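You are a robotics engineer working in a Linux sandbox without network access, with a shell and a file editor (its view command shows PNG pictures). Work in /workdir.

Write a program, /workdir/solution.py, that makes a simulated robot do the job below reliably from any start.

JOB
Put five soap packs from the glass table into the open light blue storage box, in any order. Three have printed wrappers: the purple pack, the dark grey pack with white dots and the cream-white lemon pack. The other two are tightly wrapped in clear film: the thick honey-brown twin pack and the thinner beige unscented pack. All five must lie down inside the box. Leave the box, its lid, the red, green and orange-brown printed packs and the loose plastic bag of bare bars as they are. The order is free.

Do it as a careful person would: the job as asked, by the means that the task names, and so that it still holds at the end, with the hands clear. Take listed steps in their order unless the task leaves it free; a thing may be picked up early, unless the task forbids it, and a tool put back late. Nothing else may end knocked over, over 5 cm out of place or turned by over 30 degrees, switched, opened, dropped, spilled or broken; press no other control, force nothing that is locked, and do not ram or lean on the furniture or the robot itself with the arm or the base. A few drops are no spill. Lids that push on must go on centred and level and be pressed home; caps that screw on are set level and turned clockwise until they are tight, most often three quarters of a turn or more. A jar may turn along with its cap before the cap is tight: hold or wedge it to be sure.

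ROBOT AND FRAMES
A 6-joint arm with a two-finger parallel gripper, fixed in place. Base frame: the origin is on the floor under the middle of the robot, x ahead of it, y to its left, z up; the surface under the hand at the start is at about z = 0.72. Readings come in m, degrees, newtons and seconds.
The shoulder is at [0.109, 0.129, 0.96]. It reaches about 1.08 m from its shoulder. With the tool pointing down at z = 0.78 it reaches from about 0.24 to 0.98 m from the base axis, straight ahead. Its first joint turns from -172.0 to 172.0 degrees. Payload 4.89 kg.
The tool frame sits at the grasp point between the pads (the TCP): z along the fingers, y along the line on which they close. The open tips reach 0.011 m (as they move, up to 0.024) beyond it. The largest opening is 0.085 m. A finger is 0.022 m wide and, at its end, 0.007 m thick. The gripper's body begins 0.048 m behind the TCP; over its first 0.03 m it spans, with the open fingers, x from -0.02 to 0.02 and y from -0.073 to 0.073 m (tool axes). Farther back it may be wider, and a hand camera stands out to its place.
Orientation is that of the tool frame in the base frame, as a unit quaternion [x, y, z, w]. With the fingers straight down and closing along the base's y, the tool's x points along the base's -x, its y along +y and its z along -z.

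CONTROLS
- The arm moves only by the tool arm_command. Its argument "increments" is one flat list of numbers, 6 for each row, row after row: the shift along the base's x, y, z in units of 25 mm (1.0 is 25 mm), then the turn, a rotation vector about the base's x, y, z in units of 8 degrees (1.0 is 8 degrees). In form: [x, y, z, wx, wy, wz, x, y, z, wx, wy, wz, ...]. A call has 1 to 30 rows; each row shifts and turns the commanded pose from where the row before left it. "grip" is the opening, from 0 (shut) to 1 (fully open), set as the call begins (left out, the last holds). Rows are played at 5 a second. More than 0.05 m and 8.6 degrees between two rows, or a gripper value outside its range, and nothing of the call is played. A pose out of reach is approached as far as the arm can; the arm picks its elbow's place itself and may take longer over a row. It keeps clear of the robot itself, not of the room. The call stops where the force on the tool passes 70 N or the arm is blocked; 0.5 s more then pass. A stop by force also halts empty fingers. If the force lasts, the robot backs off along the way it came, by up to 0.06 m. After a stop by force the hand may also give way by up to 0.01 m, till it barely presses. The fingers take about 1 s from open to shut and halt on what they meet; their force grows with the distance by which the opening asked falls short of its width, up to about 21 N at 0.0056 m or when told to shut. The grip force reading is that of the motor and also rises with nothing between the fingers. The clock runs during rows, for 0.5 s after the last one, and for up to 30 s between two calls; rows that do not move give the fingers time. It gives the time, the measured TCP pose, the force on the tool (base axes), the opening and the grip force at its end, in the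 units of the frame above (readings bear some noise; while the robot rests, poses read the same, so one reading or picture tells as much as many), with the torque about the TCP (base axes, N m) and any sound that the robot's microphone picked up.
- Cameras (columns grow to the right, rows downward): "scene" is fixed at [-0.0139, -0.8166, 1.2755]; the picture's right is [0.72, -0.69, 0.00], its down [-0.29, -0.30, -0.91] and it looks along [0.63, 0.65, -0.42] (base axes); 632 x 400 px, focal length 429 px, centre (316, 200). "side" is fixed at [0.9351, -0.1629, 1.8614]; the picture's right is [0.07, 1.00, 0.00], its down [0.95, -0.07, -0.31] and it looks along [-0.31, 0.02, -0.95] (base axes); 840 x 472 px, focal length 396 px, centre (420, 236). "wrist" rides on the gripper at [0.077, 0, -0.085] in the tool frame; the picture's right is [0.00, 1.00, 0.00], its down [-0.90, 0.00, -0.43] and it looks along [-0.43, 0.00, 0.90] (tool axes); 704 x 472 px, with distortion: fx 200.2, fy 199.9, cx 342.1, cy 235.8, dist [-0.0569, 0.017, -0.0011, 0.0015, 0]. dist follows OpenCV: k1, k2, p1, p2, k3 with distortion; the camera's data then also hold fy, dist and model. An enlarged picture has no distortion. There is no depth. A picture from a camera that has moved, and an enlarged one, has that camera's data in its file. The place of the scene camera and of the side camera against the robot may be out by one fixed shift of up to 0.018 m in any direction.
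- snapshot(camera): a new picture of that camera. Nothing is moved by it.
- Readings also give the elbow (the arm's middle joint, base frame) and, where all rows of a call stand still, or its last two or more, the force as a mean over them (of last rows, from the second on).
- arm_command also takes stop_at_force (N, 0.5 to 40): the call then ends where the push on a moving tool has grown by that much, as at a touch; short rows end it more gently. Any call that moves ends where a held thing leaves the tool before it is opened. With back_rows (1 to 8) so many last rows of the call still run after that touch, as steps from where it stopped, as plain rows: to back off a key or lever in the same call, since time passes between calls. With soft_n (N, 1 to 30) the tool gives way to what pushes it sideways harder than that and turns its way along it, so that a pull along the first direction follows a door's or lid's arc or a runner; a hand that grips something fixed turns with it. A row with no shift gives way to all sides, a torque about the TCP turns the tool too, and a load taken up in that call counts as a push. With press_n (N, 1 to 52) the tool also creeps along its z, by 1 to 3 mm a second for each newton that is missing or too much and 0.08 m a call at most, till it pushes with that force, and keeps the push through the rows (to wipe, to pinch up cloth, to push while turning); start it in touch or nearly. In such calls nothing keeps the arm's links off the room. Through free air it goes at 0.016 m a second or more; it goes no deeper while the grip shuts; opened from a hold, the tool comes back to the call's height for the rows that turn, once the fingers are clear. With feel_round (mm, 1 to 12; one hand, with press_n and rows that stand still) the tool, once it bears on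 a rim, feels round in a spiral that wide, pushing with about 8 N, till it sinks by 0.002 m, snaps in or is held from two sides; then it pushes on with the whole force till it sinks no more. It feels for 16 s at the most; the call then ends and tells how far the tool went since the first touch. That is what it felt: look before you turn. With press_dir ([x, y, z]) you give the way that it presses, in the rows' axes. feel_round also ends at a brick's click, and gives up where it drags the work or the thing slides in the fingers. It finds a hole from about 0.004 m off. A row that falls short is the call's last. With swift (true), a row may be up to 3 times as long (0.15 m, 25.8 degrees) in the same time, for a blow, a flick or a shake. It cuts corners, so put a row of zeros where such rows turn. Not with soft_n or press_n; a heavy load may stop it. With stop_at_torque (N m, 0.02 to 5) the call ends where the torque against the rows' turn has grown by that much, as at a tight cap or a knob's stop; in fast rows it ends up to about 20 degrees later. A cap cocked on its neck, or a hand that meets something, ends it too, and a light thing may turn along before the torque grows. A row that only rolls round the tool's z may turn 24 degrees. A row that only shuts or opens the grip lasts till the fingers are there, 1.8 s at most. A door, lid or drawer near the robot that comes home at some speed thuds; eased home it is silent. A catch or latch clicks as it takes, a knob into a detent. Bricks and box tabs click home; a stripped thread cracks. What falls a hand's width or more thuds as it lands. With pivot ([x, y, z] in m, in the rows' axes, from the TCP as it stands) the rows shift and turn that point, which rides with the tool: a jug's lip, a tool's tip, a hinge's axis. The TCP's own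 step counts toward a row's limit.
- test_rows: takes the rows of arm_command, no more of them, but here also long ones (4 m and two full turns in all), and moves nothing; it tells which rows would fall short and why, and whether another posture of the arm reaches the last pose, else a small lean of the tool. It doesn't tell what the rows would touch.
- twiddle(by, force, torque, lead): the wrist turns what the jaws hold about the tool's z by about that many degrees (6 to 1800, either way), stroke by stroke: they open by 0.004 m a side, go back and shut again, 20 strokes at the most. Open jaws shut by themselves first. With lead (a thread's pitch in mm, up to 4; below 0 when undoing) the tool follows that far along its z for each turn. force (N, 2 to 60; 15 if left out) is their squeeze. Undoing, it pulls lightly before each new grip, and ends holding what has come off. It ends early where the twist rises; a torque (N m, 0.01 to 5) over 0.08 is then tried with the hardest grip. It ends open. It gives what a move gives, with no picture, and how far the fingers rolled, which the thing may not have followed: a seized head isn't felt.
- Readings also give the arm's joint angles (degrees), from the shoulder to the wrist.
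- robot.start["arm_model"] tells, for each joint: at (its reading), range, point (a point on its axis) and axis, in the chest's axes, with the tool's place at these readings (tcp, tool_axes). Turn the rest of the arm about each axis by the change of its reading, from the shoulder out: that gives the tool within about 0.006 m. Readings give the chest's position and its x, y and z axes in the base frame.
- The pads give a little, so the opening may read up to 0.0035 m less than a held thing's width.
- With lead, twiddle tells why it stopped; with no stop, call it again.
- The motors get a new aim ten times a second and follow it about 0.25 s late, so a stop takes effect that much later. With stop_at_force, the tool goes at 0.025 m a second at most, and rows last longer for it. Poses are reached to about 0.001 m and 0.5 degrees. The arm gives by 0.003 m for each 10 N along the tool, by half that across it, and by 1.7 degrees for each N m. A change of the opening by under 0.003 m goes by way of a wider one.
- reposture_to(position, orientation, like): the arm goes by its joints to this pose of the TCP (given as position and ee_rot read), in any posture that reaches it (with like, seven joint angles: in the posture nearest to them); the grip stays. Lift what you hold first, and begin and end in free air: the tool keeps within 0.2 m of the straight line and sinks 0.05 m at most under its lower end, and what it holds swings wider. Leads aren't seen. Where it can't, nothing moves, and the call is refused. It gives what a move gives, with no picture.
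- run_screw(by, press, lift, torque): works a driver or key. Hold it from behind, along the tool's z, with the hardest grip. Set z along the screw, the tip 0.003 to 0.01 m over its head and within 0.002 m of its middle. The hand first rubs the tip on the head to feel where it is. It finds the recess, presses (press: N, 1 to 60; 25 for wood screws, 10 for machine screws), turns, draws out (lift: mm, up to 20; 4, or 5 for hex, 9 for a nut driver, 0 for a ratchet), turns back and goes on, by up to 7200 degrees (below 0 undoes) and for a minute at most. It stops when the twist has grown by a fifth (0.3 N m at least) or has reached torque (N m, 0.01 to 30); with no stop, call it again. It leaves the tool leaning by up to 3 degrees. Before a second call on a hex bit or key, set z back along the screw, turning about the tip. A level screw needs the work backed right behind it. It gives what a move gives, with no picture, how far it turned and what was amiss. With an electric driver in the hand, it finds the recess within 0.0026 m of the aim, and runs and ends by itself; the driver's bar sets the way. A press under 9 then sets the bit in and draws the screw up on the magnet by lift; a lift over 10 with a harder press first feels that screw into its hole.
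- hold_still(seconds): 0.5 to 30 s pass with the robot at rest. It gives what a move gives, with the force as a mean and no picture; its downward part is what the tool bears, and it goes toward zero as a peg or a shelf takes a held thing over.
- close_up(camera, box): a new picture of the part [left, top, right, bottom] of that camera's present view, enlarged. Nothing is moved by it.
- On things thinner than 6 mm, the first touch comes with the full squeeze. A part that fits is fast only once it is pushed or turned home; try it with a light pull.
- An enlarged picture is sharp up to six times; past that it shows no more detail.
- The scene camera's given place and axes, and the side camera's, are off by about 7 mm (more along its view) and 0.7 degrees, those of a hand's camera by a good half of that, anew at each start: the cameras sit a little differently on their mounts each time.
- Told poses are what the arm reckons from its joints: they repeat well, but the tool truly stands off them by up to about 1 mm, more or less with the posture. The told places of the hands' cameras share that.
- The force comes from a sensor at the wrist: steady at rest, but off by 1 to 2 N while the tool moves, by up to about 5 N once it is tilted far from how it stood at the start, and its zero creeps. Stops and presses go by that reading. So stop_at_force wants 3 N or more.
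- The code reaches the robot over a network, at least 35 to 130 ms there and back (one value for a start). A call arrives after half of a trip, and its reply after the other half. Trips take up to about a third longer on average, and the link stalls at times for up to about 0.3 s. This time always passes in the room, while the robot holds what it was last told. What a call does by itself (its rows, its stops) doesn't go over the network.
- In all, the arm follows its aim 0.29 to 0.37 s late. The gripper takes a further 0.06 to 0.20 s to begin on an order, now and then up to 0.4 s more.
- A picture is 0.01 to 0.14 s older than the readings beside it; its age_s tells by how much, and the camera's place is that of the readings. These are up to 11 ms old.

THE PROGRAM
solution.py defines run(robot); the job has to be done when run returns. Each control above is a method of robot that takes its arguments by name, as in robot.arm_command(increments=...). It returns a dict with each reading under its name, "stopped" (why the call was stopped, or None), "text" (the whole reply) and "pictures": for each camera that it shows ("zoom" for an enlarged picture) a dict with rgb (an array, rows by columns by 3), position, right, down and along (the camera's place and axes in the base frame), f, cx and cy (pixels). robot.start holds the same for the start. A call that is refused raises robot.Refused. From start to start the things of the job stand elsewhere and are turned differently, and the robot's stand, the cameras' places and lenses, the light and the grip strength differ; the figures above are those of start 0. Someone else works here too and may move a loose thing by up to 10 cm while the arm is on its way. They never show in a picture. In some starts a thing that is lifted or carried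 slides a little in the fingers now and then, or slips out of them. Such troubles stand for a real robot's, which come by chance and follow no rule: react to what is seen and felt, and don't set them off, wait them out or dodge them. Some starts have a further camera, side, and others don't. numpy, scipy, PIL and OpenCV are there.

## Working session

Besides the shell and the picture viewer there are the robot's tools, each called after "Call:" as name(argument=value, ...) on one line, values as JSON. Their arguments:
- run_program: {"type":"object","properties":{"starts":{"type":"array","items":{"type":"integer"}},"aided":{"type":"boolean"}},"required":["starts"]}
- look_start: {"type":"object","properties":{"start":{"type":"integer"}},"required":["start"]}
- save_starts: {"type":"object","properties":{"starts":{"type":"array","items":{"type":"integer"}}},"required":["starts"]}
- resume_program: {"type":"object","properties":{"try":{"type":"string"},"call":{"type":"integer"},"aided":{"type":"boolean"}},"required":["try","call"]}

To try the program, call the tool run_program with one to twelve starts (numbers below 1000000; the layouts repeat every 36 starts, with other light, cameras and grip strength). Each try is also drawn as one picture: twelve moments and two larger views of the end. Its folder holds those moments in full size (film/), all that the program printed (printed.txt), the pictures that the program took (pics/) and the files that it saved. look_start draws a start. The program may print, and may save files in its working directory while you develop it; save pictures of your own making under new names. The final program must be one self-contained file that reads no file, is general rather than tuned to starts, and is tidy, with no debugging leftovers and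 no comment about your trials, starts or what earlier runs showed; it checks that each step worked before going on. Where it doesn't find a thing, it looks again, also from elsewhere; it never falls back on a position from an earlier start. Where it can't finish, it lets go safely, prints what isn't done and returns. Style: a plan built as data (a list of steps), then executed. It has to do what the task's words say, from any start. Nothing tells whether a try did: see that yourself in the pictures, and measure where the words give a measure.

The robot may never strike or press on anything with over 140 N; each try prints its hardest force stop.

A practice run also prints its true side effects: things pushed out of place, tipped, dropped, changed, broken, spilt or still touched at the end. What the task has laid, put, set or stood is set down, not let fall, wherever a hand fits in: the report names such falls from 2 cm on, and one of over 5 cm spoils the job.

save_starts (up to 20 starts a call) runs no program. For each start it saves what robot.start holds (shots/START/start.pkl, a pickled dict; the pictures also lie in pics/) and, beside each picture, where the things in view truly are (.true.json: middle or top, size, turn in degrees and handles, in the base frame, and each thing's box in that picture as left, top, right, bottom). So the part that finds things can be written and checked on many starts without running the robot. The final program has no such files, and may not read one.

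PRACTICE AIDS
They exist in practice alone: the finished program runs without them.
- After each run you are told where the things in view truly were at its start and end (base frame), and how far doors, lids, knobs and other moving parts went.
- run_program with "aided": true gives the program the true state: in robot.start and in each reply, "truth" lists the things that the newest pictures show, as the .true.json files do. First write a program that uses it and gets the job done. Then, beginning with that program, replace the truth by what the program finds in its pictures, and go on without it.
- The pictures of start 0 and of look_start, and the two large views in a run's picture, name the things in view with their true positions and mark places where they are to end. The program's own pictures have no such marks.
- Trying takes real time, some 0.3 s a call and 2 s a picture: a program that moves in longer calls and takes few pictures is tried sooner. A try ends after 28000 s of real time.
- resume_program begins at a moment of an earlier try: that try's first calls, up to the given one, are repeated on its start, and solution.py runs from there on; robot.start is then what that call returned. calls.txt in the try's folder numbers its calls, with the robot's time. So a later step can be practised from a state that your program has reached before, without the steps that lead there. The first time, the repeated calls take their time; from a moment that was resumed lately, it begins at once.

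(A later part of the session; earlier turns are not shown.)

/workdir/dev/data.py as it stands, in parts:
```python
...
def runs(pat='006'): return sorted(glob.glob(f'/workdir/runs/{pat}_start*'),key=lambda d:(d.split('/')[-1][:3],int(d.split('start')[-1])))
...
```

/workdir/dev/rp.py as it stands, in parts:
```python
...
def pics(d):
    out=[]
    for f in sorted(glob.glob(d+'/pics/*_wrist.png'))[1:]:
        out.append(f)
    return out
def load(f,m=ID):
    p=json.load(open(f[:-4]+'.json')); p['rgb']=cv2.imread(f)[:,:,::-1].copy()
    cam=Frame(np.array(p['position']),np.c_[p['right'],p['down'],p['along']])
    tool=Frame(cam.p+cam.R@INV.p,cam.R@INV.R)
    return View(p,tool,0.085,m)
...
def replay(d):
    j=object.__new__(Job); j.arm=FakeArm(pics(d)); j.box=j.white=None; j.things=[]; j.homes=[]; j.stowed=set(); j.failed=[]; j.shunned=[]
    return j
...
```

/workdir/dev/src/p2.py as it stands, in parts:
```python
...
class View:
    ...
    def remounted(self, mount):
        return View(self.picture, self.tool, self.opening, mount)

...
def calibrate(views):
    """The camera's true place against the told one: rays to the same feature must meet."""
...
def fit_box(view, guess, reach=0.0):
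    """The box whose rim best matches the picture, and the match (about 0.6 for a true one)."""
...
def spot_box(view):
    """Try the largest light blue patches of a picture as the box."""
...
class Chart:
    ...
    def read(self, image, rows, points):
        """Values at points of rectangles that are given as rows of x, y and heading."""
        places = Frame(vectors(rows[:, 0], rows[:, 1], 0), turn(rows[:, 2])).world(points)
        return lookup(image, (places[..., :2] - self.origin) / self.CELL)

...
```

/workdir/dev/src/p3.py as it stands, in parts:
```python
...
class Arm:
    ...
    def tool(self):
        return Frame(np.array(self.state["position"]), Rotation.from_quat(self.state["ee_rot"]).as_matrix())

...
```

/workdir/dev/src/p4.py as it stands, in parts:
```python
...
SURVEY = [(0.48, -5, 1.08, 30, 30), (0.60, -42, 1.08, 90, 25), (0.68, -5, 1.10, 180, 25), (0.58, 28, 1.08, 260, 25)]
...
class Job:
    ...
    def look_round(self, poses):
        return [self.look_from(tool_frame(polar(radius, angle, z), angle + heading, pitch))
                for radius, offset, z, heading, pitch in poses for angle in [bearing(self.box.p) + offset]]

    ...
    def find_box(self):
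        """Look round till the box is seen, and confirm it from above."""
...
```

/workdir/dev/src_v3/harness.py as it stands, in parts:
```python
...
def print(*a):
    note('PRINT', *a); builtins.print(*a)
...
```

```bash
cd /workdir; cat dev/src/p3.py
```

```text
# ---------------------------------------------------------------- planning grasps and places

# pack: the held pack in the tool frame. width: what the fingers hold.
Hold = namedtuple("Hold", "pack width")
Grasp = namedtuple("Grasp", "tool opening way hold")
Place = namedtuple("Place", "rating tool level")


def lean_of(tool):
    """Angle of the fingers from straight down."""
    return np.degrees(np.arccos(np.clip(-tool.R[..., 2, 2], -1, 1)))


def clearance(points, box, things):
    """Least distance of each set of points from the table, the box's wall and the things."""
    gaps = [points[..., 2] - TABLE - 0.002, distance_to_wall(box, points) - 0.004]
    return np.min([gap.min(-1) for gap in gaps + [thing.distance(points) for thing in things]], 0)


def stance(pack):
    """The pack's axes and half sizes as a hand from above meets it: along, across the fingers, up."""
    steep = np.abs(pack.frame.R[2])
    across = 1 if steep[1] < 0.7 else 2
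    along, upward = sorted({0, 1, 2} - {across}, key=lambda axis: steep[axis])
    x, z = pack.frame.R[:, along], pack.frame.R[:, upward] * np.sign(pack.frame.R[2, upward])
    return Frame(pack.frame.p, np.c_[x, np.cross(z, x), z]), pack.half[[along, across, upward]]


def usual_bite(half):
    """How far the fingertips reach down the pack's sides."""
    return min(0.03, 2 * half[2] - 0.009)


def gripping(base, half, bite, lean, along=0.0, aside=0.0, twist=0.0, slant=0.0):
    """The tool frame for a grip on a pack that has this stance."""
    axes = turn(twist, lean, slant) @ FLIP
    place = vectors(along, aside, half[2] - bite) - tip_reach(2 * half[1]) * axes[..., 2]
    return Frame(base.p + place @ base.R.T, base.R @ axes)


def usual_hold(name, lean):
    pack = lying(name, (0, 0), 0)
    tool = gripping(pack.frame, pack.half, usual_bite(pack.half), lean)
    return Hold(Thing(name, pack.frame.seen_from(tool)), 2 * pack.half[1])


def plan_grasp(pack, best_lean, box, things, failed):
    """The grasp with room for the fingers that is nearest to the usual one and unlike the failed ones."""
    upright, half = stance(pack)
    near = [thing for thing in things if apart(thing.frame.p, pack.frame.p) < 0.2]
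    deepest, plans = usual_bite(half), []
    for end in (0, 180):
        base = Frame(upright.p, upright.R @ turn(end))
        way = unit(UP - base.R[:, 1] * base.R[2, 1])
        for gap in (0.011, 0.007, 0.004):
            opening = min(WIDEST, 2 * (half[1] + gap))
            hand = hand_points(opening)

            def rate(rows):
                bite, lean, along, aside, twist, slant = rows.T
                tool = gripping(base, half, *rows.T)
                points = tool.world(hand)
                room = np.minimum(clearance(points, box, near), clearance(points + 0.04 * way, box, []))
                play = opening / 2 - half[1] - np.abs(aside) - np.radians(0.011 * np.abs(twist) + bite * np.abs(slant))
                faults = (beyond(-0.003, room) + beyond(0.003, play) + beyond(bite, deepest) + beyond(0.012, bite)
                          + beyond(np.abs(along), half[0] - 0.015) + strain(tool) + beyond(lean_of(tool), 42) / 500
                          + beyond(np.abs(rows[:, 4:]), 12).sum(1) / 500)
                flaws = (3 * beyond(0.004, room) + beyond(0.008, play) + 0.4 * np.abs(along) + 0.5 * np.abs(aside)
                         + 0.7 * (deepest - bite) + (np.abs(lean - best_lean) + np.abs(twist) + np.abs(slant)) / 2000
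                         + beyond(lean_of(tool), 25) / 2000 + strain(tool.shifted(0.06 * way))
                         + np.abs(posture(tool)[3] - 135) / 3e5)
                for other in failed:
                    flaws += 2 * beyond(0.012, np.linalg.norm(tool.p - other, axis=-1))
                return -20 * faults - flaws

            row, value = climb(rate, (deepest, best_lean, 0, 0, 0, 0), (0.003, 8, 0.012, 0.002, 2, 2), 10, 80)
            hold = Hold(Thing(pack.name, pack.frame.seen_from(gripping(base, half, *row[:3]))), 2 * half[1])
            plans.append((value, Grasp(gripping(base, half, *row), opening, way, hold)))
            if value > -0.004:
                break
    value, grasp = max(plans, key=lambda plan: plan[0])
    return grasp if value > -0.12 else None


def resting_places(name, box, contents):
    """For a pack laid across the box: places along the box, the level there and the margin against tipping."""
    grid = level_grid(0, (0.05, 0.13), 0.002)
    heights = np.max([np.full(grid.shape[:2], FLOOR)] + [thing.heights(box.world(grid)) for thing in contents], 0)
    places = []
    for y in np.arange(-0.09, 0.0901, 0.002):
        under = np.abs(grid[:, 0, 1] - y) <= KINDS[name].size[1] / 2 + 0.002
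        level = heights[under].max()
        bearers = grid[under][heights[under] > level - 0.007][:, :2] - (0, y)
        places.append((y, level, min(bearers.max(0).min(), -bearers.min(0).max())))
    return np.array(places).T


def setting_down(hold, xy, level, axes):
    """Tool frames with these axes that have the held pack over xy, its lowest corner at the level."""
    corners = hold.pack.corners @ np.swapaxes(axes, -1, -2)
    place = xy - corners.mean(-2)
    return Frame(vectors(place[..., 0], place[..., 1], level - corners[..., 2].min(-1)), axes)


def tilt_when(hold, axes):
    broad = hold.pack.frame.R[:, hold.pack.half == hold.pack.half.min()]
    return np.degrees(np.arccos(np.minimum(np.abs(axes[..., 2, :] @ broad).max(-1), 1)))


def plan_place(hold, liked, box, contents, shunned):
    """A low, steady place in the box that the hand can reach."""
    ys, levels, margins = resting_places(hold.pack.name, box, contents)
    hand, corners = hand_points(hold.width + 0.006), hold.pack.corners
    heading = attitude(box.R)[0]
    height = 2 * hold.pack.half[2]

    def poses(rows):
        x, y, pitch, roll = rows.T
        spot = np.abs(y[:, None] - ys).argmin(1)
        return setting_down(hold, box.world(vectors(x, y, 0)), levels[spot], turn(heading, pitch, roll) @ FLIP), spot

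    def rate(rows):
        tool, spot = poses(rows)
        points, pack = tool.world(hand), tool.world(corners)
        wall_room, pack_room = distance_to_wall(box, points).min(1), room_in_box(box, pack).min(1)
        room = clearance(points[:, hand[:, 2] > -0.05], box, contents)
        at_rim = tool.shifted((RIM - levels[spot])[:, None] * UP)
        tilt, hanging = tilt_when(hold, tool.R), np.sort(pack[..., 2])[:, 3] - levels[spot]
        faults = (beyond(0.003, wall_room) + beyond(-0.003, room) + beyond(0.001, pack_room) + strain(tool)
                  + beyond(0.01, margins[spot]) + beyond(tilt, 23) / 500 + beyond(levels[spot] + height, RIM - 0.004))
        flaws = (levels[spot] - FLOOR + 2 * beyond(0.011, wall_room) + 2 * beyond(0.007, pack_room)
                 + beyond(0.006, room) + 0.5 * beyond(0.022, margins[spot]) + beyond(strain(at_rim), 0.014)
                 + 0.4 * hanging + 0.1 * np.abs(rows[:, 0]) + 0.4 * np.abs(rows[:, 1] - liked))
        for y in shunned:
            flaws += 6 * beyond(0.015, np.abs(rows[:, 1] - y))
        return -40 * faults - flaws

    pitches = np.arange(-10, 41, 2.0)
    level_pitch = pitches[np.argmin(tilt_when(hold, turn(0, pitches) @ FLIP))]
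    rows = np.stack(np.meshgrid(0, ys[1::2], level_pitch, np.arange(-20, 21, 5)), -1).reshape(-1, 4)
    row, value = climb(rate, rows[np.argmax(rate(rows))], (0.003, 0.003, 1, 3), 8, 80)
    tool, spot = poses(row[None])
    return Place(value, tool.pick(0), levels[spot[0]])


def plan_relaying(hold, xy, box, things):
    """A tool frame that sets the held pack on the table at xy, as nearly flat as the hand allows."""
    hand = hand_points(min(WIDEST, hold.width + 0.02))
    near = [thing for thing in things if apart(thing.frame.p, xy) < 0.25]

    def poses(rows):
        return setting_down(hold, xy, TABLE, turn(*rows.T) @ FLIP)

    def rate(rows):
        tool = poses(rows)
        faults = beyond(0.002, clearance(tool.world(hand), box, near)) + strain(tool) + beyond(lean_of(tool), 48) / 500
        return -20 * faults - tilt_when(hold, tool.R) / 1000 - np.abs(posture(tool)[3] - 120) / 1e5

    rows = np.stack(np.meshgrid(np.arange(0, 360, 20), *[np.arange(-45, 46, 15)] * 2), -1).reshape(-1, 3)
    row, _ = climb(rate, rows[np.argmax(rate(rows))], (10, 6, 6))
    return poses(row[None]).pick(0)


def plan_touch(pack, box, things):
    """A tool frame that has the shut tips on top of a pack and a free way along the fingers, or None."""
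    top = pack.frame.at_height(pack.heights(pack.frame.p * (1, 1, 0))).p
    axes = turn(np.tile(np.arange(0, 360, 15), 7), np.repeat(np.arange(-36, 37, 12), 24)) @ FLIP
    tools = Frame(top - tip_reach(0) * axes[..., 2], axes)
    way = tools.shifted(-np.arange(0, 0.17, 0.02)[:, None, None] * axes[..., 2])
    room = clearance(way.world(hand_points(0)), box, things)
    values = (np.minimum(room, 0.015) - 5 * strain(way)).min(0) - lean_of(tools) / 5000
    return tools.pick(np.argmax(values)) if values.max() > -0.005 else None


def plan_drag(pack, tool, box, things, middle):
    """A level shift toward the middle that gives a hemmed-in pack more room and pushes nothing."""
    base, half = stance(pack)
    points = np.vstack([base.world(level_grid(0, 1, 0.25).reshape(-1, 3) * half), tool.world(hand_points(0))])
    shifts = turn(np.arange(0, 360, 10))[:, None, :, 0] * np.linspace(0, 0.09, 10)[:, None]
    moved = points + shifts[:, :, None]
    gaps = np.min([distance_to_wall(box, moved)] + [thing.distance(moved) for thing in things], -1)
    squeeze = np.maximum.accumulate(beyond(np.minimum(gaps[..., :1], 0) - 0.002, gaps).sum(0), 1)
    faults = squeeze + strain(tool.shifted(shifts))
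    values = np.minimum(gaps.min(0), 0.03) - 8 * faults - 0.15 * apart(base.p + shifts, middle)
    return shifts[:, 3:].reshape(-1, 3)[np.argmax(values[:, 3:])]


def looking_down(point, heading, offset):
    """A tool frame that has the camera over the point, by this offset ahead and to the left."""
    plans = []
    for turned in (0, 180, 90, -90):
        for pitch in (12, 16, 20, 25, 30):
            axes = turn(heading + turned, pitch) @ FLIP
            tool = Frame(np.r_[point[:2], RIM + 0.16] - axes @ CAMERA, axes)
            both = max(strain(tool.shifted(turn(heading + turned) @ [-0.01, side, 0])) for side in (-0.07, 0.07))
            cost = 10 * both + pitch / 1000 + (0.03 if turned % 180 else 0) + abs(posture(tool)[3] - 135) / 1e4
            plans.append((cost, tool.shifted(turn(heading + turned) @ [*offset, 0])))
    return min(plans, key=lambda plan: plan[0])[1]


# ---------------------------------------------------------------- moving the arm

class Trouble(Exception):
    """A step did not work out."""


class Slipped(Trouble):
    """The held pack has left the fingers."""


class Arm:
    """The robot's moves, and what its fingers hold."""

    def __init__(self, robot):
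        self.robot, self.state = robot, robot.start
        self.mount = nudge(np.zeros(6))
        self.hold = None

    @property
    def tool(self):
        return Frame(np.array(self.state["position"]), Rotation.from_quat(self.state["ee_rot"]).as_matrix())

    @property
    def opening(self):
        return self.state["grip_width"]

    def look(self):
        picture = self.robot.snapshot(camera="wrist")["pictures"]["wrist"]
        return View(picture, self.tool, self.opening, self.mount)

    def follow(self, path, **options):
        """Play a stack of tool frames as rows; False if the arm was stopped on the way."""
        for first in range(0, len(path.p), 30):
            here, part = self.tool, path.pick(slice(first, first + 30))
            shifts = np.diff(np.vstack([here.p, part.p]), axis=0)
            turns = Rotation.from_matrix(part.R) * Rotation.from_matrix([here.R, *part.R[:-1]]).inv()
            rows = np.hstack([shifts / 0.025, turns.as_rotvec(degrees=True) / 8])
            try:
                self.state = self.robot.arm_command(increments=rows.ravel().tolist(), **options)
            except self.robot.Refused as refusal:
                raise Trouble(f"a move was refused: {refusal}") from refusal
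            stop = self.state["stopped"] or ""
            if self.hold and ("left the tool" in stop or self.opening < self.hold.width - 0.01):
                raise Slipped(f"the {self.hold.pack.name} pack slipped out of the fingers")
            if stop:
                return False
        return True

    def route(self, goal):
        """Closely spaced frames from here to the goal, round the shoulder and within the last joint's range."""
        def measures(tool):
            heading, pitch, roll = attitude(tool.R @ FLIP)
            _, _, first, last = posture(tool)
            unwound = first + 180 - last
            return apart(tool.p, SHOULDER), bearing(tool.p), tool.p[2], unwound + wrap(heading - unwound), pitch, roll

        radius, angle, z, heading, pitch, roll = np.linspace(measures(self.tool), measures(goal), 300).T
        places = vectors(*SHOULDER[:2], z) + radius[:, None] * turn(angle)[..., 0]
        return tool_frame(places, heading, pitch, roll)

    def glide(self, route, stride, **options):
        """Follow a route with a gentle start and end, in rows of at most this length."""
        route = within_reach(route)
        turns = Rotation.from_matrix(route.R[1:]) * Rotation.from_matrix(route.R[:-1]).inv()
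        lengths = np.linalg.norm(np.diff(route.p, axis=0), axis=1)
        effort = np.r_[0, np.cumsum(np.maximum(lengths / stride, np.degrees(turns.magnitude()) / 7))]
        share = np.linspace(0, 1, int(1.3 * effort[-1]) + 2)[1:]
        marks = np.searchsorted(effort, effort[-1] * (share + np.sin(np.pi * share / 2) ** 2) / 2)
        if not self.follow(route.pick(np.minimum(np.r_[marks, len(effort)], len(effort) - 1)), **options):
            raise Trouble(f"the arm was stopped: {self.state['stopped']}")

    def move(self, goal, stride=0.04, **options):
        self.glide(self.route(goal), stride, **options)

    def stroke(self, goal, stride, **options):
        """Go straight to the goal at an even pace."""
        here = self.tool
        count = int(np.linalg.norm(goal.p - here.p) / stride) + 1
        places = np.linspace(here.p, goal.p, count + 1)[1:]
        self.follow(within_reach(Frame(places, np.tile(goal.R, (count, 1, 1)))), **options)

    def feel(self, goal, stride):
        """Go toward the goal till something is touched; returns how far above it the hand then is."""
        self.stroke(goal, stride, stop_at_force=4)
        return self.tool.p[2] - goal.p[2]

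    def set_opening(self, width, rows=3):
        here = self.tool
        self.follow(Frame(np.tile(here.p, (rows, 1)), np.tile(here.R, (rows, 1, 1))), grip=min(width / WIDEST, 1.0))
```

```bash
cd /workdir; cat dev/src/p4.py
```

```text
# ---------------------------------------------------------------- the job

# The packs to stow, each with the place along the box, from its middle, where it should best lie.
WANTED = {"lemon": 0.0, "beige": -0.03, "twin": 0.06, "grey": -0.03, "purple": 0.058}

PLAN = [
    ("find_box",),
    ("survey",),
    ("inspect_box",),
    *[("stow", name) for name in WANTED],
    *[("review", name) for name in WANTED],
    ("withdraw",),
]
ATTEMPTS = 10
SAFE = RIM + 0.06  # a height of the TCP at which the empty hand clears everything

# Survey poses: radius, bearing from that of the box, height, heading from the bearing, pitch.
SURVEY = [(0.48, -5, 1.08, 30, 30), (0.60, -42, 1.08, 90, 25), (0.68, -5, 1.10, 180, 25), (0.58, 28, 1.08, 260, 25)]
WIDER_SURVEY = [(0.76, 24, 1.06, 60, 25), (0.45, 15, 1.04, 120, 15), (0.45, -45, 1.04, 120, 15),
                (0.72, -55, 1.06, 60, 25), (0.78, -25, 1.06, 45, 28)]
FROM_BOTH_SIDES = [(-0.01, -0.07), (-0.01, 0.07)]
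FROM_BOTH_ENDS = [(0.06, 0.0), (-0.08, 0.0)]

# Attitudes of a pack, as pitch and roll.
FLAT = [(0, 0)]
ASKEW = [(0, 90), (90, 0), (40, 0), (-40, 0), (0, 40), (0, -40)]
ASKEW_VARY = np.array([1.3, 1.3, 1.6, 3.0])


class Job:
    """What is known of the room, and the steps of PLAN."""

    def __init__(self, robot):
        self.arm = Arm(robot)
        self.views = []  # taken while the camera's mounting is not yet known
        self.box = self.white = None
        self.things = []
        self.homes = [self.arm.tool.at_height(TABLE).p]  # places known to be on the table
        self.stowed = set()
        self.failed = []  # places of the TCP where a grasp of the present pack came to nothing
        self.shunned = []  # places along the box where the present pack did not go in

    # What is known

    def known(self, name):
        return next((thing for thing in self.things if thing.name == name), None)

    def others(self, name):
        return [thing for thing in self.things if thing.name != name]

    def remember(self, pack):
        self.things = self.others(pack.name) + [pack]

    def inside(self, thing):
        return room_in_box(self.box, thing.frame.p) > -RIM_WIDTH

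    def contents(self, but=None):
        return [thing for thing in self.others(but) if self.inside(thing)]

    @staticmethod
    def is_free(point, things, margin=0.002):
        return all(thing.distance(point) > margin for thing in things)

    def lies_in_box(self, pack):
        return self.inside(pack) and pack.tilt < 20 and pack.top < RIM + 0.004

    def covered(self, pack):
        points = pack.frame.world(level_grid(0, 0.6, 0.6).reshape(-1, 3) * pack.half) * (1, 1, 0)
        return any(other.heights(points).max() > pack.top + 0.01 for other in self.contents(pack.name))

    def appearance(self, name, boxed):
        kind = KINDS[name]
        return self.white + kind.look + BOX_LIGHT * boxed, kind.vary * BOX_VARY ** boxed

    # Looking

    def look_from(self, tool):
        self.arm.move(tool, 0.048, grip=1.0)
        return self.arm.look()

    def look_round(self, poses):
        return [self.look_from(tool_frame(polar(radius, angle, z), angle + heading, pitch))
                for radius, offset, z, heading, pitch in poses for angle in [bearing(self.box.p) + offset]]

    def look_down(self, point, heading, offsets):
        return [self.look_from(looking_down(point, heading, offset)) for offset in offsets]

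    def look_into_box(self):
        return self.look_from(tool_frame(self.box.world(np.array([[-0.07, 0, 1.0]]))[0], attitude(self.box.R)[0], 25))

    def find_box(self):
        """Look round till the box is seen, and confirm it from above."""
        self.arm.move(self.arm.tool.at_height(max(self.arm.tool.p[2], SAFE)), grip=1.0)
        self.views = [self.arm.look()]
        for angle in (0, -40, 30, -75):
            self.views.append(self.look_from(tool_frame(polar(0.5, angle, 1.15), angle + 25, 40)))
            self.box, match = spot_box(self.views[-1])
            if match > 0.3:
                self.views.append(self.look_into_box())
                self.box, match = fit_box(self.views[-1], self.box, 0.09)
                if match > 0.45:
                    self.white = np.r_[rim_shade(self.views[-1], self.box), 0]
                    return
        self.box = None
        raise Trouble("the box was not found")

    def survey(self):
        """Calibrate the camera on views all over the table and find the things in them."""
        over_box = len(self.views) - 1
        self.views += self.look_round(SURVEY)
        self.arm.mount = calibrate(self.views)
        views = [view.remounted(self.arm.mount) for view in self.views]
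        self.box, _ = fit_box(views[over_box], self.box)
        self.take_stock(views)
        self.homes += [thing.frame.p for thing in self.things if thing.name in WANTED]

    def take_stock(self, views):
        """Replace what is known of the things on the table by what these views show."""
        kept = [thing for thing in self.contents() if thing.name in self.stowed or thing.name not in WANTED]
        outline = box_outline(self.box)
        found, self.white = inventory([view.without(outline) for view in views], self.white,
                                      [name for name in KINDS if name not in self.stowed],
                                      polar(0.55, bearing(self.box.p) / 2 - 12, 0), (0.46, 0.72))
        self.things = kept + [thing for thing in found if apart(thing.frame.p, SHOULDER) < 1.1]

    def inspect_box(self):
        """Find the packs that are in the box already."""
        views = self.look_down(self.box.p, attitude(self.box.R)[0], FROM_BOTH_SIDES)
        self.follow_box(views[0])
        offers = []
        for name in KINDS.keys() - WANTED.keys():
            chart = Chart(views, self.box.p + (FLOOR + KINDS[name].size[2]) * UP, 0.15)
            offers += chart.suggest(name, *self.appearance(name, True), 4)
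        for value, thing in sorted(offers, key=lambda offer: -offer[0]):
            if value > 2 and self.inside(thing) and self.is_free(thing.frame.p, self.things, 0.02):
                fit = fit_pack([Silhouette(view, thing.frame.p) for view in views], thing, ON_LEVEL)
                note("inspect", thing.name, value, fit.sharpness, self.box.local(fit.pack.frame.p))
                if fit.sharpness > SHARP:
                    self.things.append(fit.pack)

    def follow_box(self, view):
        """Check that the box is where it was, and move it with its contents if not."""
        box, match = fit_box(view, self.box)
        if match < 0.45:
            box, match = max((box, match), fit_box(view, self.box, 0.12), key=lambda fit: fit[1])
        note("box", match, self.box.local(box.p))
        if match < 0.35:
            raise Trouble("the box is not where it was")
        if apart(box_outline(box), box_outline(self.box)).max() > 0.008:
            self.things = [Thing(thing.name, box.carrying(thing.frame.seen_from(self.box))) if self.inside(thing)
                           else thing for thing in self.things]
            self.box = box

    def recognise(self, views, guess, tops, attitudes):
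        """The best fit of a pack near the guess, with its top at one of these heights, or None."""
        name, boxed, others = guess.name, self.inside(guess), self.others(guess.name)
        if not boxed:
            views = [view.without(box_outline(self.box, RIM)) for view in views]
        look, vary = self.appearance(name, boxed)
        charts = [Chart(views, guess.frame.at_height(top).p, 0.2) for top in tops]
        offers, fits = [(7.0, guess)], []
        for pitch, roll in attitudes:
            found = [(value - 20 * apart(pack.frame.p, guess.frame.p), pack) for chart in charts
                     for value, pack in chart.suggest(name, look, vary * ASKEW_VARY ** (len(tops) > 1), 3, pitch, roll)
                     if value > 2 and self.inside(pack) == boxed and self.is_free(pack.frame.p, others)]
            offers += sorted(found, key=lambda offer: -offer[0])[:2]
        for value, pack in offers:
            fit = measure(views, pack)
            note("recognise", name, pack.tilt, value, fit.sharpness, fit.support, fit.pack.frame.p, fit.pack.tilt)
            if fit.sharpness > SHARP and self.is_free(fit.pack.frame.p, others):
                fits.append((fit.sharpness + value / 30, fit.pack))
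        return max(fits, key=lambda fit: fit[0])[1] if fits else None

    def examine(self, guess):
        """The pack as it lies near the guess, or None. One that is not plainly flat gets more views."""
        point, heading = guess.frame.p, attitude(stance(guess)[0].R)[0]
        if self.inside(guess):
            along = np.clip(self.box.local(point)[1], -0.058, 0.058)
            point, heading = self.box.p + along * self.box.R[:, 1], attitude(self.box.R)[0]
        views = self.look_down(point, heading, FROM_BOTH_SIDES)
        pack = self.recognise(views, guess, [guess.top], FLAT)
        if pack is None or pack.tilt > 12:
            views += self.look_down(point, heading, FROM_BOTH_ENDS)
            tops = TABLE + KINDS[guess.name].size[2] + np.arange(0, 0.13, 0.025)
            pack = self.recognise(views, pack or guess, tops, FLAT + ASKEW)
        return pack

    def search(self, name, poses):
        """Look for a pack all over the table from these poses or, without any, in the box."""
        if poses:
            self.take_stock(self.look_round(poses))
        else:
            self.remember(lying(name, self.box.p, attitude(self.box.R)[0], RIM - 0.08))

    def locate(self, name):
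        """Measure a pack from close by; where it is not found, look for it again from elsewhere."""
        searches = [SURVEY, [], WIDER_SURVEY + SURVEY]
        for _ in range(10):
            guess = self.known(name)
            if guess is None:
                if not searches:
                    break
                self.search(name, searches.pop(0))
                continue
            pack = self.examine(guess)
            self.things = self.others(name) + ([pack] if pack else [])
            if pack and apart(pack.frame.p, guess.frame.p) < 0.04:
                return pack
        return None

    # Handling

    def pick(self, pack, grasp):
        """Grip a pack, after a last look from just above it, and check the width that is held."""
        arm = self.arm
        above = grasp.tool.shifted(0.055 * grasp.way)
        arm.move(above.at_height(max(SAFE, above.p[2])), grip=grasp.opening / WIDEST)
        arm.move(above, 0.03)
        fit = fit_pack([Silhouette(arm.look(), pack.frame.p)], pack, ON_LEVEL)
        shift = fit.pack.frame.p - pack.frame.p
        note("low", pack.name, fit.sharpness, shift)
        if fit.sharpness < SHARP - 0.03 or np.linalg.norm(shift) > 0.01:
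            raise Trouble(f"the {pack.name} pack is no longer where it was measured")
        goal = grasp.tool.shifted(shift / 2)
        arm.move(goal.shifted(0.035 * grasp.way), 0.02)
        if arm.feel(goal, 0.004) > 0.005 and arm.feel(goal, 0.002) > 0.005:
            self.failed.append(grasp.tool.p)
            raise Trouble(f"the fingers met something on their way to the {pack.name} pack")
        arm.set_opening(0, rows=1)
        if abs(arm.opening - grasp.hold.width) > 0.006:
            self.failed.append(grasp.tool.p)
            arm.set_opening(grasp.opening)
            raise Trouble(f"the fingers did not close on the {pack.name} pack")
        arm.hold, self.failed = grasp.hold, []

    def carry(self, place):
        """Lift the held pack and bring it over the place, high enough for the rim only near the box."""
        arm = self.arm
        sag = max(tool.p[2] - tool.world(arm.hold.pack.corners)[:, 2].min() for tool in (arm.tool, place))
        tops = [thing.top for thing in self.others(arm.hold.pack.name) if not self.inside(thing)]
        low, high = max(tops + [TABLE + 0.06]) + 0.03, RIM + 0.028

        def raised(tool):
            outside = -room_in_box(self.box, tool.p * (1, 1, 0) + RIM * UP)
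            z = np.maximum(high - beyond(outside, 0.15), low) + sag
            return Frame(vectors(tool.p[..., 0], tool.p[..., 1], z), tool.R)

        arm.move(raised(arm.tool), 0.03)
        arm.glide(raised(arm.route(place)), 0.035)

    def lower(self, place, slack=0.024):
        """Lower the held pack till it bears on something; False if that is over the slack above the place."""
        arm = self.arm
        if arm.tool.p[2] > place.p[2] + 0.035:
            arm.move(place.at_height(arm.tool.p[2]), 0.01)
            arm.feel(place.shifted(0.025 * UP), 0.005)
        for _ in range(3):
            left = arm.feel(place.shifted(-0.035 * UP), 0.0025) - 0.035
            note("lower", left, arm.state["stopped"])
            if left < slack:
                return True
        return False

    def let_go(self, gap):
        arm = self.arm
        hold, arm.hold = arm.hold, None
        arm.set_opening(max(hold.width, arm.opening) + gap)
        return Thing(hold.pack.name, arm.tool.carrying(hold.pack.frame))

    def place_for(self, hold):
        name = hold.pack.name
        return plan_place(hold, WANTED[name], self.box, self.contents(name), self.shunned)

    def put_in_box(self):
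        """Carry the held pack to the box, check the box's place and set the pack down in it."""
        arm, name = self.arm, self.arm.hold.pack.name
        self.carry(self.place_for(arm.hold).tool)
        self.follow_box(arm.look())
        _, place, level = self.place_for(arm.hold)
        note("place", _, self.box.local(place.p), attitude(place.R @ FLIP), level)
        if not self.lower(place, 0.024 + 0.015 * len(self.shunned)):
            self.shunned.append(self.box.local(place.carrying(arm.hold.pack.frame).p)[1])
            raise Trouble(f"the {name} pack met something on its way into the box")
        pack = self.let_go(0.006)
        self.remember(lying(name, pack.frame.p, attitude(self.box.R)[0], level))

    def put_on_table(self):
        """Lay the held pack flat on a free part of the table."""
        arm, name = self.arm, self.arm.hold.pack.name
        others, middle = self.others(name), np.mean(self.homes, 0)
        spots = np.concatenate([np.linspace(home, middle, 5) for home in self.homes])
        room = np.min([thing.distance(spots) for thing in others] + [distance_to_wall(self.box, spots)], 0)
        spot = spots[np.argmax(np.minimum(room, 0.13) - 0.05 * apart(spots, middle))]
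        place = plan_relaying(arm.hold, spot, self.box, others)
        self.carry(place)
        self.lower(place)
        pack = self.let_go(0.02)
        self.remember(lying(name, pack.frame.p, attitude(stance(pack)[0].R)[0]))
        arm.move(arm.tool.shifted(-0.05 * arm.tool.R[:, 2]), 0.01)

    def put_straight_down(self):
        self.arm.feel(self.arm.tool.at_height(TABLE), 0.004)
        self.leave_pack()

    def leave_pack(self):
        """Open the fingers and expect the pack to lie under the hand."""
        pack = self.let_go(0.004)
        under = [thing.heights(pack.frame.p * (1, 1, 0)) for thing in self.contents(pack.name)]
        self.remember(lying(pack.name, pack.frame.p, attitude(stance(pack)[0].R)[0], max(under + [TABLE])))

    def recover(self, trouble):
        print(f"Trouble: {trouble}.")
        if isinstance(trouble, Slipped):
            self.leave_pack()

    def free_hand(self):
        """Lay down whatever is held and take the hand up."""
        for lay_down in (self.put_on_table, self.put_straight_down):
            try:
                if self.arm.hold:
                    lay_down()
            except Trouble as trouble:
                self.recover(trouble)
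        if self.arm.tool.p[2] < SAFE:
            self.arm.move(self.arm.tool.at_height(SAFE), 0.02)

    def drag(self, pack):
        """Draw a hemmed-in pack away from its neighbours with a light press of the shut fingertips."""
        arm, others = self.arm, self.others(pack.name)
        tool = plan_touch(pack, self.box, others)
        if tool is None:
            raise Trouble(f"there is no room for the fingers at the {pack.name} pack")
        shift = plan_drag(pack, tool, self.box, others, self.box.p if self.inside(pack) else np.mean(self.homes, 0))
        note("drag", tool.p, attitude(tool.R @ FLIP), shift)
        along = tool.R[:, 2]
        arm.move(tool.shifted(along * max(SAFE - tool.p[2], 0.03) / along[2]), grip=0.0)
        if not 0.003 < arm.feel(tool.shifted(0.02 * along), 0.004) < 0.045:
            raise Trouble(f"the fingertips did not meet the {pack.name} pack")
        for step in (0 * shift, shift):
            arm.stroke(arm.tool.shifted(step), 0.004, press_n=8, press_dir=[0, 0, -1], soft_n=12)
        self.remember(Thing(pack.name, pack.frame.shifted(shift)))
        arm.stroke(arm.tool.shifted(-0.05 * along), 0.01)

    def transfer(self, pack):
        """Bring a pack into the box or, where it can't go in as it lies, to a better place."""
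        ratings = {lean: self.place_for(usual_hold(pack.name, lean)).rating - abs(lean - 10) / 1e4
                   for lean in (4, 8, 12, 16)}
        best_lean = max(ratings, key=ratings.get)
        grasp = plan_grasp(pack, best_lean, self.box, self.others(pack.name), self.failed)
        if grasp is None or len(self.failed) > 2:
            self.failed = []
            self.drag(pack)
            return
        note("grasp", best_lean, attitude(grasp.tool.R @ FLIP), grasp.opening, grasp.hold.pack.frame.p)
        self.pick(pack, grasp)
        if self.place_for(grasp.hold).rating > ratings[best_lean] - 0.12:
            self.put_in_box()
        else:
            self.put_on_table()

    def stow(self, name):
        """Work on a pack till it is seen to lie in the box."""
        self.stowed.discard(name)
        self.failed, self.shunned = [], []
        for attempt in range(ATTEMPTS + 1):
            try:
                self.free_hand()
                pack = self.locate(name)
                if pack and self.lies_in_box(pack):
                    self.stowed.add(name)
                    return
                if pack is None or attempt == ATTEMPTS:
                    break
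                self.transfer(pack)
            except Trouble as trouble:
                self.recover(trouble)
        raise Trouble(f"the {name} pack " + ("could not be laid in the box" if self.known(name) else "was not found"))

    def review(self, name):
        """Go back to a pack that is not in the box yet, or that lies on top and may have been upset since."""
        if name not in self.stowed or not self.covered(self.known(name)):
            self.stow(name)

    def withdraw(self):
        self.free_hand()
        angle = bearing(self.arm.tool.p)
        self.arm.move(tool_frame(polar(0.6, angle, 1.08), angle + 45, 20), grip=1.0)


def run(robot):
    """Execute PLAN. The order of the packs is free, so one that fails does not hold up the others."""
    job = Job(robot)
    for action, *arguments in PLAN:
        try:
            getattr(job, action)(*arguments)
        except (Trouble, ValueError, cv2.error) as trouble:
            print(f"Step {action} failed: {trouble}.")
            if job.box is None:
                break
    missing = [name for name in WANTED if name not in job.stowed]
    print(f"Not done, not lying in the box: {', '.join(missing)}." if missing else "All five packs lie in the box.")
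```

```bash
cd /workdir; cat dev/rp.py dev/final.sh dev/mk.sh dev/src/harness.py; ls runs | tr '\n' ' ' | cut -c1-1500; ls dev shots | tr '\n' ' ' | cut -c1-1500
```

```text
from q6 import *
import json,glob
def pics(d):
    out=[]
    for f in sorted(glob.glob(d+'/pics/*_wrist.png'))[1:]:
        out.append(f)
    return out
def load(f,m=ID):
    p=json.load(open(f[:-4]+'.json')); p['rgb']=cv2.imread(f)[:,:,::-1].copy()
    cam=Frame(np.array(p['position']),np.c_[p['right'],p['down'],p['along']])
    tool=Frame(cam.p+cam.R@INV.p,cam.R@INV.R)
    return View(p,tool,0.085,m)
_e=log('/workdir/runs/015_start169')[0]; _v=view(_e); INV=_v.tool.seen_from(_v.told)
class FakeArm:
    def __init__(s,files): s.files=list(files); s.mount=ID; s.tool=load(s.files[0]).tool; s.hold=None; s.n=0
    def move(s,*a,**k): pass
    def look(s): v=load(s.files[s.n],s.mount); s.tool=v.tool; s.n+=1; return v
def replay(d):
    j=object.__new__(Job); j.arm=FakeArm(pics(d)); j.box=j.white=None; j.things=[]; j.homes=[]; j.stowed=set(); j.failed=[]; j.shunned=[]
    return j
if __name__=='__main__':
    j=replay('/workdir/runs/017_start50037'); j.find_box(); print('white',j.white); j.survey(); print(j.white,[(t.name,t.frame.p[:2]) for t in j.things], j.arm.n)
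    views=[v.remounted(j.arm.mount).without(box_outline(j.box)) for v in j.views]
    c=Chart(views,np.array([.815,.083,.75]),.2); row=np.array([[.815,.083,-143]]); K=KINDS['lemon']
    print('look',np.median(c.within(c.look,row,K.face)[0],0)-j.white,K.look,K.vary, c.within(c.look,row,K.face)[0].std(0)); print(c.rate(row,K.face,j.white+K.look,K.vary,.004), c.find(K.face,j.white+K.look,K.vary,3))
    for t in j.things:
        c=Chart(views,t.frame.at_height(t.top).p,.1); row=np.r_[t.frame.p[:2],attitude(t.frame.R)[0]][None];K=KINDS[t.name]
        print(t.name,(np.median(c.within(c.look,row,K.face)[0],0)-j.white-K.look)/K.vary,c.rate(row,K.face,j.white+K.look,K.vary,.004))
cd /workdir/dev/src; cat p1.py p2.py p3.py p4.py | grep -v '^ *note(' > /workdir/solution.py
cd /workdir/dev/src; cat p1.py p2.py p3.py p4.py harness.py $1 > /workdir/solution.py


# ======== development harness
import pickle, traceback, builtins, time
TRACE, LOG = [], []
def note(*a):
    with np.printoptions(precision=4, suppress=True):
        TRACE.append(' '.join(('%.4f' % x) if isinstance(x, (float, np.floating)) else str(np.array(x)) if isinstance(x, tuple) else str(x) for x in a))
def print(*a):
    note('PRINT', *a); builtins.print(*a)
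class Spy:
    def __init__(s, robot): s.r = robot; s.start = robot.start; s.Refused = robot.Refused; s.state = robot.start; s.n = 0
    def arm_command(s, **k):
        s.state = r = s.r.arm_command(**k); s.n += 1
        note('   [%d] t=%.1f rows %d' % (s.n, r['time'], len(k['increments']) // 6), r['position'], 'F', r['ft_force'], 'w', r['grip_width'], 'j6', r['joint angles'][6], r['stopped'] or '')
        return r
    def snapshot(s, **k):
        r = s.r.snapshot(**k); s.n += 1
        tag = [f.name for f in traceback.extract_stack() if f.name in ('find_box', 'survey', 'inspect_box', 'examine', 'locate', 'pick', 'put_in_box', 'gather')]
        LOG.append(dict(tag=tag[-1] if tag else '', call=s.n, state={k: v for k, v in s.state.items() if k not in ('pictures', 'text', 'truth')}, pic=r['pictures']['wrist'], truth=r.get('truth'),
                        known=[(t.name, tuple(t.frame)) for t in JOB[0].things], box=None if JOB[0].box is None else tuple(JOB[0].box), white=JOB[0].white, mount=tuple(JOB[0].arm.mount)))
        note('   [%d] picture' % s.n, len(LOG) - 1, LOG[-1]['tag'])
        return r
JOB = []
_init, _run = Job.__init__, run
def _keep(self, robot): _init(self, robot); JOB[:] = [self]
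Job.__init__ = _keep
def run(robot):
    try:
        _run(Spy(robot))
    finally:
        for t in JOB[0].things: note('END', t.name, t.frame.p, t.tilt)
        pickle.dump(LOG, open('log.pkl', 'wb')); open('trace.txt', 'w').write('\n'.join(TRACE))
003_start0 004_start23 005_start0 005_start10 005_start14 005_start23 005_start4 005_start5 006_start37 006_start38 006_start39 006_start42 006_start43 006_start44 006_start45 006_start47 006_start48 006_start49 006_start51 006_start52 007_start0 007_start37 008_start109 008_start110 008_start111 008_start112 008_start113 008_start114 008_start115 008_start116 008_start117 008_start118 008_start119 008_start120 009_start121 009_start122 009_start123 009_start124 009_start125 009_start126 009_start127 009_start128 009_start129 009_start130 009_start131 009_start132 010_start140 010_start141 010_start142 010_start143 010_start144 010_start145 010_start146 010_start148 011_start143 012_start143 012_start144 012_start147 012_start148 012_start149 012_start150 013_start147 014_start147 015_start169 015_start170 015_start171 015_start172 015_start173 015_start174 015_start175 015_start176 015_start177 015_start178 015_start179 015_start180 016_start2016 016_start2017 016_start2018 016_start2019 016_start2020 016_start2021 016_start2022 016_start2023 016_start2024 016_start2025 016_start2026 016_start2027 017_start50016 017_start50017 017_start50018 017_start50019 017_start50032 017_start50033 017_start50034 017_start50035 017_start50036 017_start50037 017_start50038 017_start50039 
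dev: a.png aided.py b.png cal.pkl cal.py data.py final.sh final_v1.py geo.py ld.py m1.png m2.png m3.png mk.sh mont.py mos.py q1.py q2.py q3.py q4.py q5.pkl q5.py q6.py q7.py q7_0.pkl q7_1.pkl q7r.py q8.py q9.py reach.py rows.pkl rp.py sheet.py src src_v1 src_v2 src_v3 t1.py t2.py t3.py t4.py t5.py tbox.py tbox2.py tdet.py tfit.py truth.py tstat.py vis.py  shots: 0 1 10 11 12 13 14 15 16 17 18 19 2 20 21 22 23 24 25 26 27 28 29 3 30 31 32 33 34 35 4 5 6 7 8 9 
```

```bash
cd /workdir; cat dev/q6.py dev/ld.py dev/data.py | head -150; ls runs/017_start50037 runs/017_start50037/pics | head -30; cat runs/017_start50037/printed.txt
```

```text
from ld import *
np.set_printoptions(precision=3,linewidth=200)
T=[]
def note(*a): T.append(a)
import builtins, ld; ld.note=note
def job(L,e):
    j=object.__new__(Job); j.box=Frame(*e['box']); j.white=e['white']; j.things=[Thing(n,Frame(*f)) for n,f in e['known']]; j.stowed=set(); return j
if __name__=='__main__':
  for d in runs('007')+runs('008'):
    L=log(d); m=Frame(*L[-1]['mount']); ins=[e for e in L if e['tag']=='inspect_box']
    j=job(L,ins[0]); j.look_down=lambda *a:[view(e,m) for e in ins]; T.clear(); j.inspect_box()
    print(d[-3:],[(t[1],round(float(t[2]),1),round(float(t[3]),2),t[4][:2]) for t in T if t[0]=='inspect'])
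    T.clear()
    for e in [e for e in L if e['tag']=='put_in_box'][::2]: j.follow_box(view(e,m))
    print('     box',min(t[1] for t in T).round(2),np.abs([t[2] for t in T]).max(0), j.box.p-e['box'][0])
import sys,os,time
exec(open('/workdir/dev/src/p1.py').read()+open('/workdir/dev/src/p2.py').read()+''.join(open(f'/workdir/dev/src/p{i}.py').read() for i in (3,4) if os.path.exists(f'/workdir/dev/src/p{i}.py')))
import data,pickle
from data import runs,log,boxof,rot,others,named
np.set_printoptions(precision=1,suppress=True,linewidth=220)
ID=nudge(np.zeros(6))
def view(e,m=ID): s=e['state']; return View(e['pic'],Frame(np.array(s['position']),Rotation.from_quat(s['ee_rot']).as_matrix()),s['grip_width'],m)
def mount(d,L):
    f=d+'/mount.pkl'
    if not os.path.exists(f): pickle.dump(tuple(calibrate([view(e) for e in L[:7]])),open(f,'wb'))
    return Frame(*pickle.load(open(f,'rb')))
def boxframe(L): b,a=boxof(L); return Frame(np.r_[b,0],turn(a))
def draw(sils,pack,votes=True):
    out=[]
    for s in sils:
        a=np.uint8(s.rgb[:,:,::-1]).copy(); b=np.uint8(np.dstack([getattr(s,'votes',s.clear*0)*127+128]*3))
        for im in (a,b): cv2.polylines(im,[hull(s.cells(pack.frame.world(Silhouette.shape(pack.name))))],True,(0,0,255))
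        out.append(np.vstack([a[::-1],b[::-1]]) if votes else a[::-1].copy())
    return out
def sheet(ims,cols,name='a.png'):
    ims=list(ims)
    while len(ims)%cols: ims.append(ims[0]*0)
    cv2.imwrite('/workdir/dev/'+name,np.vstack([np.hstack(ims[i:i+cols]) for i in range(0,len(ims),cols)]))
import pickle,glob,numpy as np
SIZES=dict(lemon=(.115,.056,.030),beige=(.119,.072,.034),twin=(.123,.062,.062),grey=(.119,.056,.032),purple=(.109,.062,.029))
def runs(pat='006'): return sorted(glob.glob(f'/workdir/runs/{pat}_start*'),key=lambda d:(d.split('/')[-1][:3],int(d.split('start')[-1])))
def log(d): return pickle.load(open(d+'/log.pkl','rb'))
def boxof(L):
    for e in L:
        for t in e['truth'] or []:
            if t['name']=='storage box': return np.array(t['centre'][:2]),t['yaw']+90
def rot(a): a=np.radians(a); return np.array([[np.cos(a),-np.sin(a)],[np.sin(a),np.cos(a)]])
# distractors in the frame of the layout with the box at (0.903,-0.18), az 25
OTH=dict(red1=((.648,-.138),-66,(.115,.058,.035)),green=((.729,-.084),-77,(.123,.06,.044)),mint=((.676,-.255),-86,(.109,.062,.029)),red2=((.745,-.225),-89,(.115,.058,.035)),orange=((.755,-.355),-100,(.115,.058,.04)))
def others(box,baz):
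    return {k:dict(centre=[*(box+rot(baz-25)@(np.array(p)-[.903,-.18])),.72+s[2]/2],yaw=y+baz-25,size=s,tilt=0) for k,(p,y,s) in OTH.items()}
def named(truth,box,baz):
    out={}; mint=np.array(others(box,baz)['mint']['centre'][:2])
    for t in truth:
        for n,s in SIZES.items():
            if tuple(t.get('size',()))==s and (n!='purple' or np.linalg.norm(t['centre'][:2]-mint)>.015): out[n]=t
    return out
from scipy.spatial.transform import Rotation
def fixed(p,x):
    A=np.c_[p['right'],p['down'],p['along']]; R=A@Rotation.from_rotvec(x[3:]).as_matrix()
    q=dict(p); q.update(position=p['position']+A@x[:3],right=R[:,0],down=R[:,1],along=R[:,2]); return q
runs/017_start50037:
calls.txt
film
film.png
pics
printed.txt
solution.py

runs/017_start50037/pics:
000_scene.json
000_scene.png
000_side.json
000_side.png
000_wrist.json
000_wrist.png
002_wrist.json
002_wrist.png
006_wrist.json
006_wrist.png
008_wrist.json
008_wrist.png
011_wrist.json
011_wrist.png
013_wrist.json
013_wrist.png
016_wrist.json
016_wrist.png
019_wrist.json
019_wrist.png
023_wrist.json
Trouble: the fingertips did not meet the lemon pack.
Trouble: the lemon pack is no longer where it was measured.
Trouble: the lemon pack is no longer where it was measured.
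Trouble: the lemon pack is no longer where it was measured.
Trouble: the fingertips did not meet the lemon pack.
Trouble: the lemon pack is no longer where it was measured.
Trouble: the lemon pack is no longer where it was measured.
Trouble: the lemon pack is no longer where it was measured.
Trouble: the fingertips did not meet the lemon pack.
Trouble: the lemon pack is no longer where it was measured.
Step stow failed: the lemon pack could not be laid in the box.
All five packs lie in the box.
```

```bash
cd /workdir/dev; python3 -c "
import json;d=json.load(open('/workdir/shots/33/pics/000_scene.true.json')) if 0 else None
"; ls ../shots/33 ../shots/33/pics; python3 - <<'E'
import json,glob
for f in sorted(glob.glob('/workdir/shots/33/**/*.true.json',recursive=True))[:1]:
    d=json.load(open(f)); print(f); print(str(d)[:1500])
E
cat truth.py | head -40
```

```text
../shots/33:
pics
start.pkl

../shots/33/pics:
000_scene.json
000_scene.png
000_scene.true.json
000_side.json
000_side.png
000_side.true.json
000_wrist.json
000_wrist.png
000_wrist.true.json
/workdir/shots/33/pics/000_scene.true.json
{'time_s': 0.0, 'things': [{'name': 'twin soap pack', 'centre': [0.637, -0.401, 0.751], 'size': [0.123, 0.062, 0.062], 'yaw': -124.0, 'tilt': 0, 'foot_top_z': [0.72, 0.782], 'box': [221, 309, 298, 380]}, {'name': 'storage box', 'centre': [0.953, -0.23, 0.795], 'size': [0.322, 0.19, 0.15], 'yaw': -65.0, 'tilt': 0, 'foot_top_z': [0.72, 0.87], 'box': [376, 213, 534, 359]}, {'name': 'soap pack', 'centre': [0.815, 0.083, 0.735], 'size': [0.115, 0.056, 0.03], 'yaw': -143.0, 'tilt': 0, 'foot_top_z': [0.72, 0.75], 'box': [354, 217, 391, 243]}, {'name': 'soap pack', 'centre': [0.455, -0.195, 0.736], 'size': [0.119, 0.056, 0.032], 'yaw': -122.0, 'tilt': 0, 'foot_top_z': [0.72, 0.752], 'box':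 [175, 257, 236, 296]}, {'name': 'soap pack', 'centre': [0.633, -0.267, 0.737], 'size': [0.119, 0.072, 0.034], 'yaw': 91.0, 'tilt': 0, 'foot_top_z': [0.72, 0.754], 'box': [252, 281, 300, 322]}, {'name': 'soap pack', 'centre': [0.533, -0.412, 0.735], 'size': [0.109, 0.062, 0.029], 'yaw': 90.0, 'tilt': 0, 'foot_top_z': [0.72, 0.749], 'box': [172, 323, 230, 375]}]}
import json,glob,numpy as np
def things(i):
    out=[]
    for f in sorted(glob.glob(f'/workdir/shots/{i}/pics/*.true.json')):
        for t in json.load(open(f))['things']:
            if not any(o['name']==t['name'] and o['centre']==t['centre'] for o in out): out.append(t)
    return out
```

```bash
cd /workdir/dev; mkdir -p cache; cat > inv_cache.py <<'E'
from rp import *
import truth as TR, sys
def one(d):
    n=int(d.split('start')[-1]); f=f'/workdir/dev/cache/{n}.pkl'
    if os.path.exists(f): return
    j=replay(d); j.find_box(); over=len(j.views)-1
    j.views+=j.look_round(SURVEY); m=calibrate(j.views); views=[v.remounted(m) for v in j.views]; box,_=fit_box(views[over],j.box)
    pickle.dump(dict(files=j.arm.files[:j.arm.n],mount=tuple(m),box=tuple(box),white=j.white,run=d),open(f,'wb'))
if __name__=='__main__':
    cv2.setNumThreads(1)
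    ds=[d for p in '007 008 009 010 012 015 016 017'.split() for d in runs(p)]
    seen=set(); u=[]
    for d in ds:
        n=d.split('start')[-1]
        if n not in seen: seen.add(n); u.append(d)
    for d in u[int(sys.argv[1])::2]:
        try: one(d)
        except Exception as e: print(d,repr(e))
E
export OMP_NUM_THREADS=1; time (python3 inv_cache.py 0 & python3 inv_cache.py 1; wait); ls cache | wc -l
```

```text
/workdir/runs/015_start172 Trouble('the box was not found')
/workdir/runs/017_start50033 Trouble('the box was not found')
71
real	0m51.193s
user	1m31.663s
sys	0m8.227s
```

```bash
cd /workdir/dev; cat > t6.py <<'E'
from rp import *
for d in ('/workdir/runs/015_start172','/workdir/runs/017_start50033'):
    fs=pics(d); print([f.split('/')[-1][:3] for f in fs[:10]], open(d+'/printed.txt').read()[:300])
    for f in fs[:5]:
        v=load(f); b,m=spot_box(v); print('  ',v.tool.p, None if b is None else b.p, round(float(m),3))
E
python3 t6.py; head -20 ../runs/017_start50033/calls.txt | cut -c1-120
```

```text
['002', '006', '008', '011', '013', '016', '019', '023', '026', '031'] Trouble: the twin pack is no longer where it was measured.
All five packs lie in the box.

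   [0.532 0.175 1.095] [1.033 1.111 0.   ] 0.134
   [ 0.56  -0.001  1.149] [ 0.967 -0.227  0.   ] 0.216
   [ 0.931 -0.262  1.   ] [ 0.998 -0.235  0.   ] 0.606
   [ 0.513 -0.157  1.079] [ 0.953 -0.24   0.   ] 0.209
   [ 0.395 -0.498  1.08 ] [ 0.332 -0.045  0.   ] 0.178
['002', '006', '009', '011', '014', '017', '020', '024', '027', '031'] All five packs lie in the box.

   [0.473 0.178 1.122] [ 0.831 -0.149  0.   ] 0.138
   [ 0.559 -0.001  1.149] [ 0.969 -0.225  0.   ] 0.228
   [ 0.932 -0.26   1.   ] [ 0.999 -0.231  0.   ] 0.687
   [ 0.514 -0.155  1.079] [ 0.951 -0.174  0.   ] 0.248
   [ 0.396 -0.497  1.08 ] [ 0.821 -0.418  0.   ] 0.249
1 1.1 s arm_command
2 1.1 s snapshot
3 8.0 s arm_command
4 8.8 s arm_command
5 8.9 s snapshot
6 13.1 s arm_command
7 13.1 s snapshot
8 16.5 s arm_command
9 16.6 s snapshot
10 19.7 s arm_command
11 19.7 s snapshot
12 25.4 s arm_command
13 25.4 s snapshot
14 30.5 s arm_command
15 30.6 s snapshot
16 48.5 s arm_command
17 52.8 s arm_command
18 52.9 s snapshot
19 54.5 s arm_command
20 54.6 s snapshot
```

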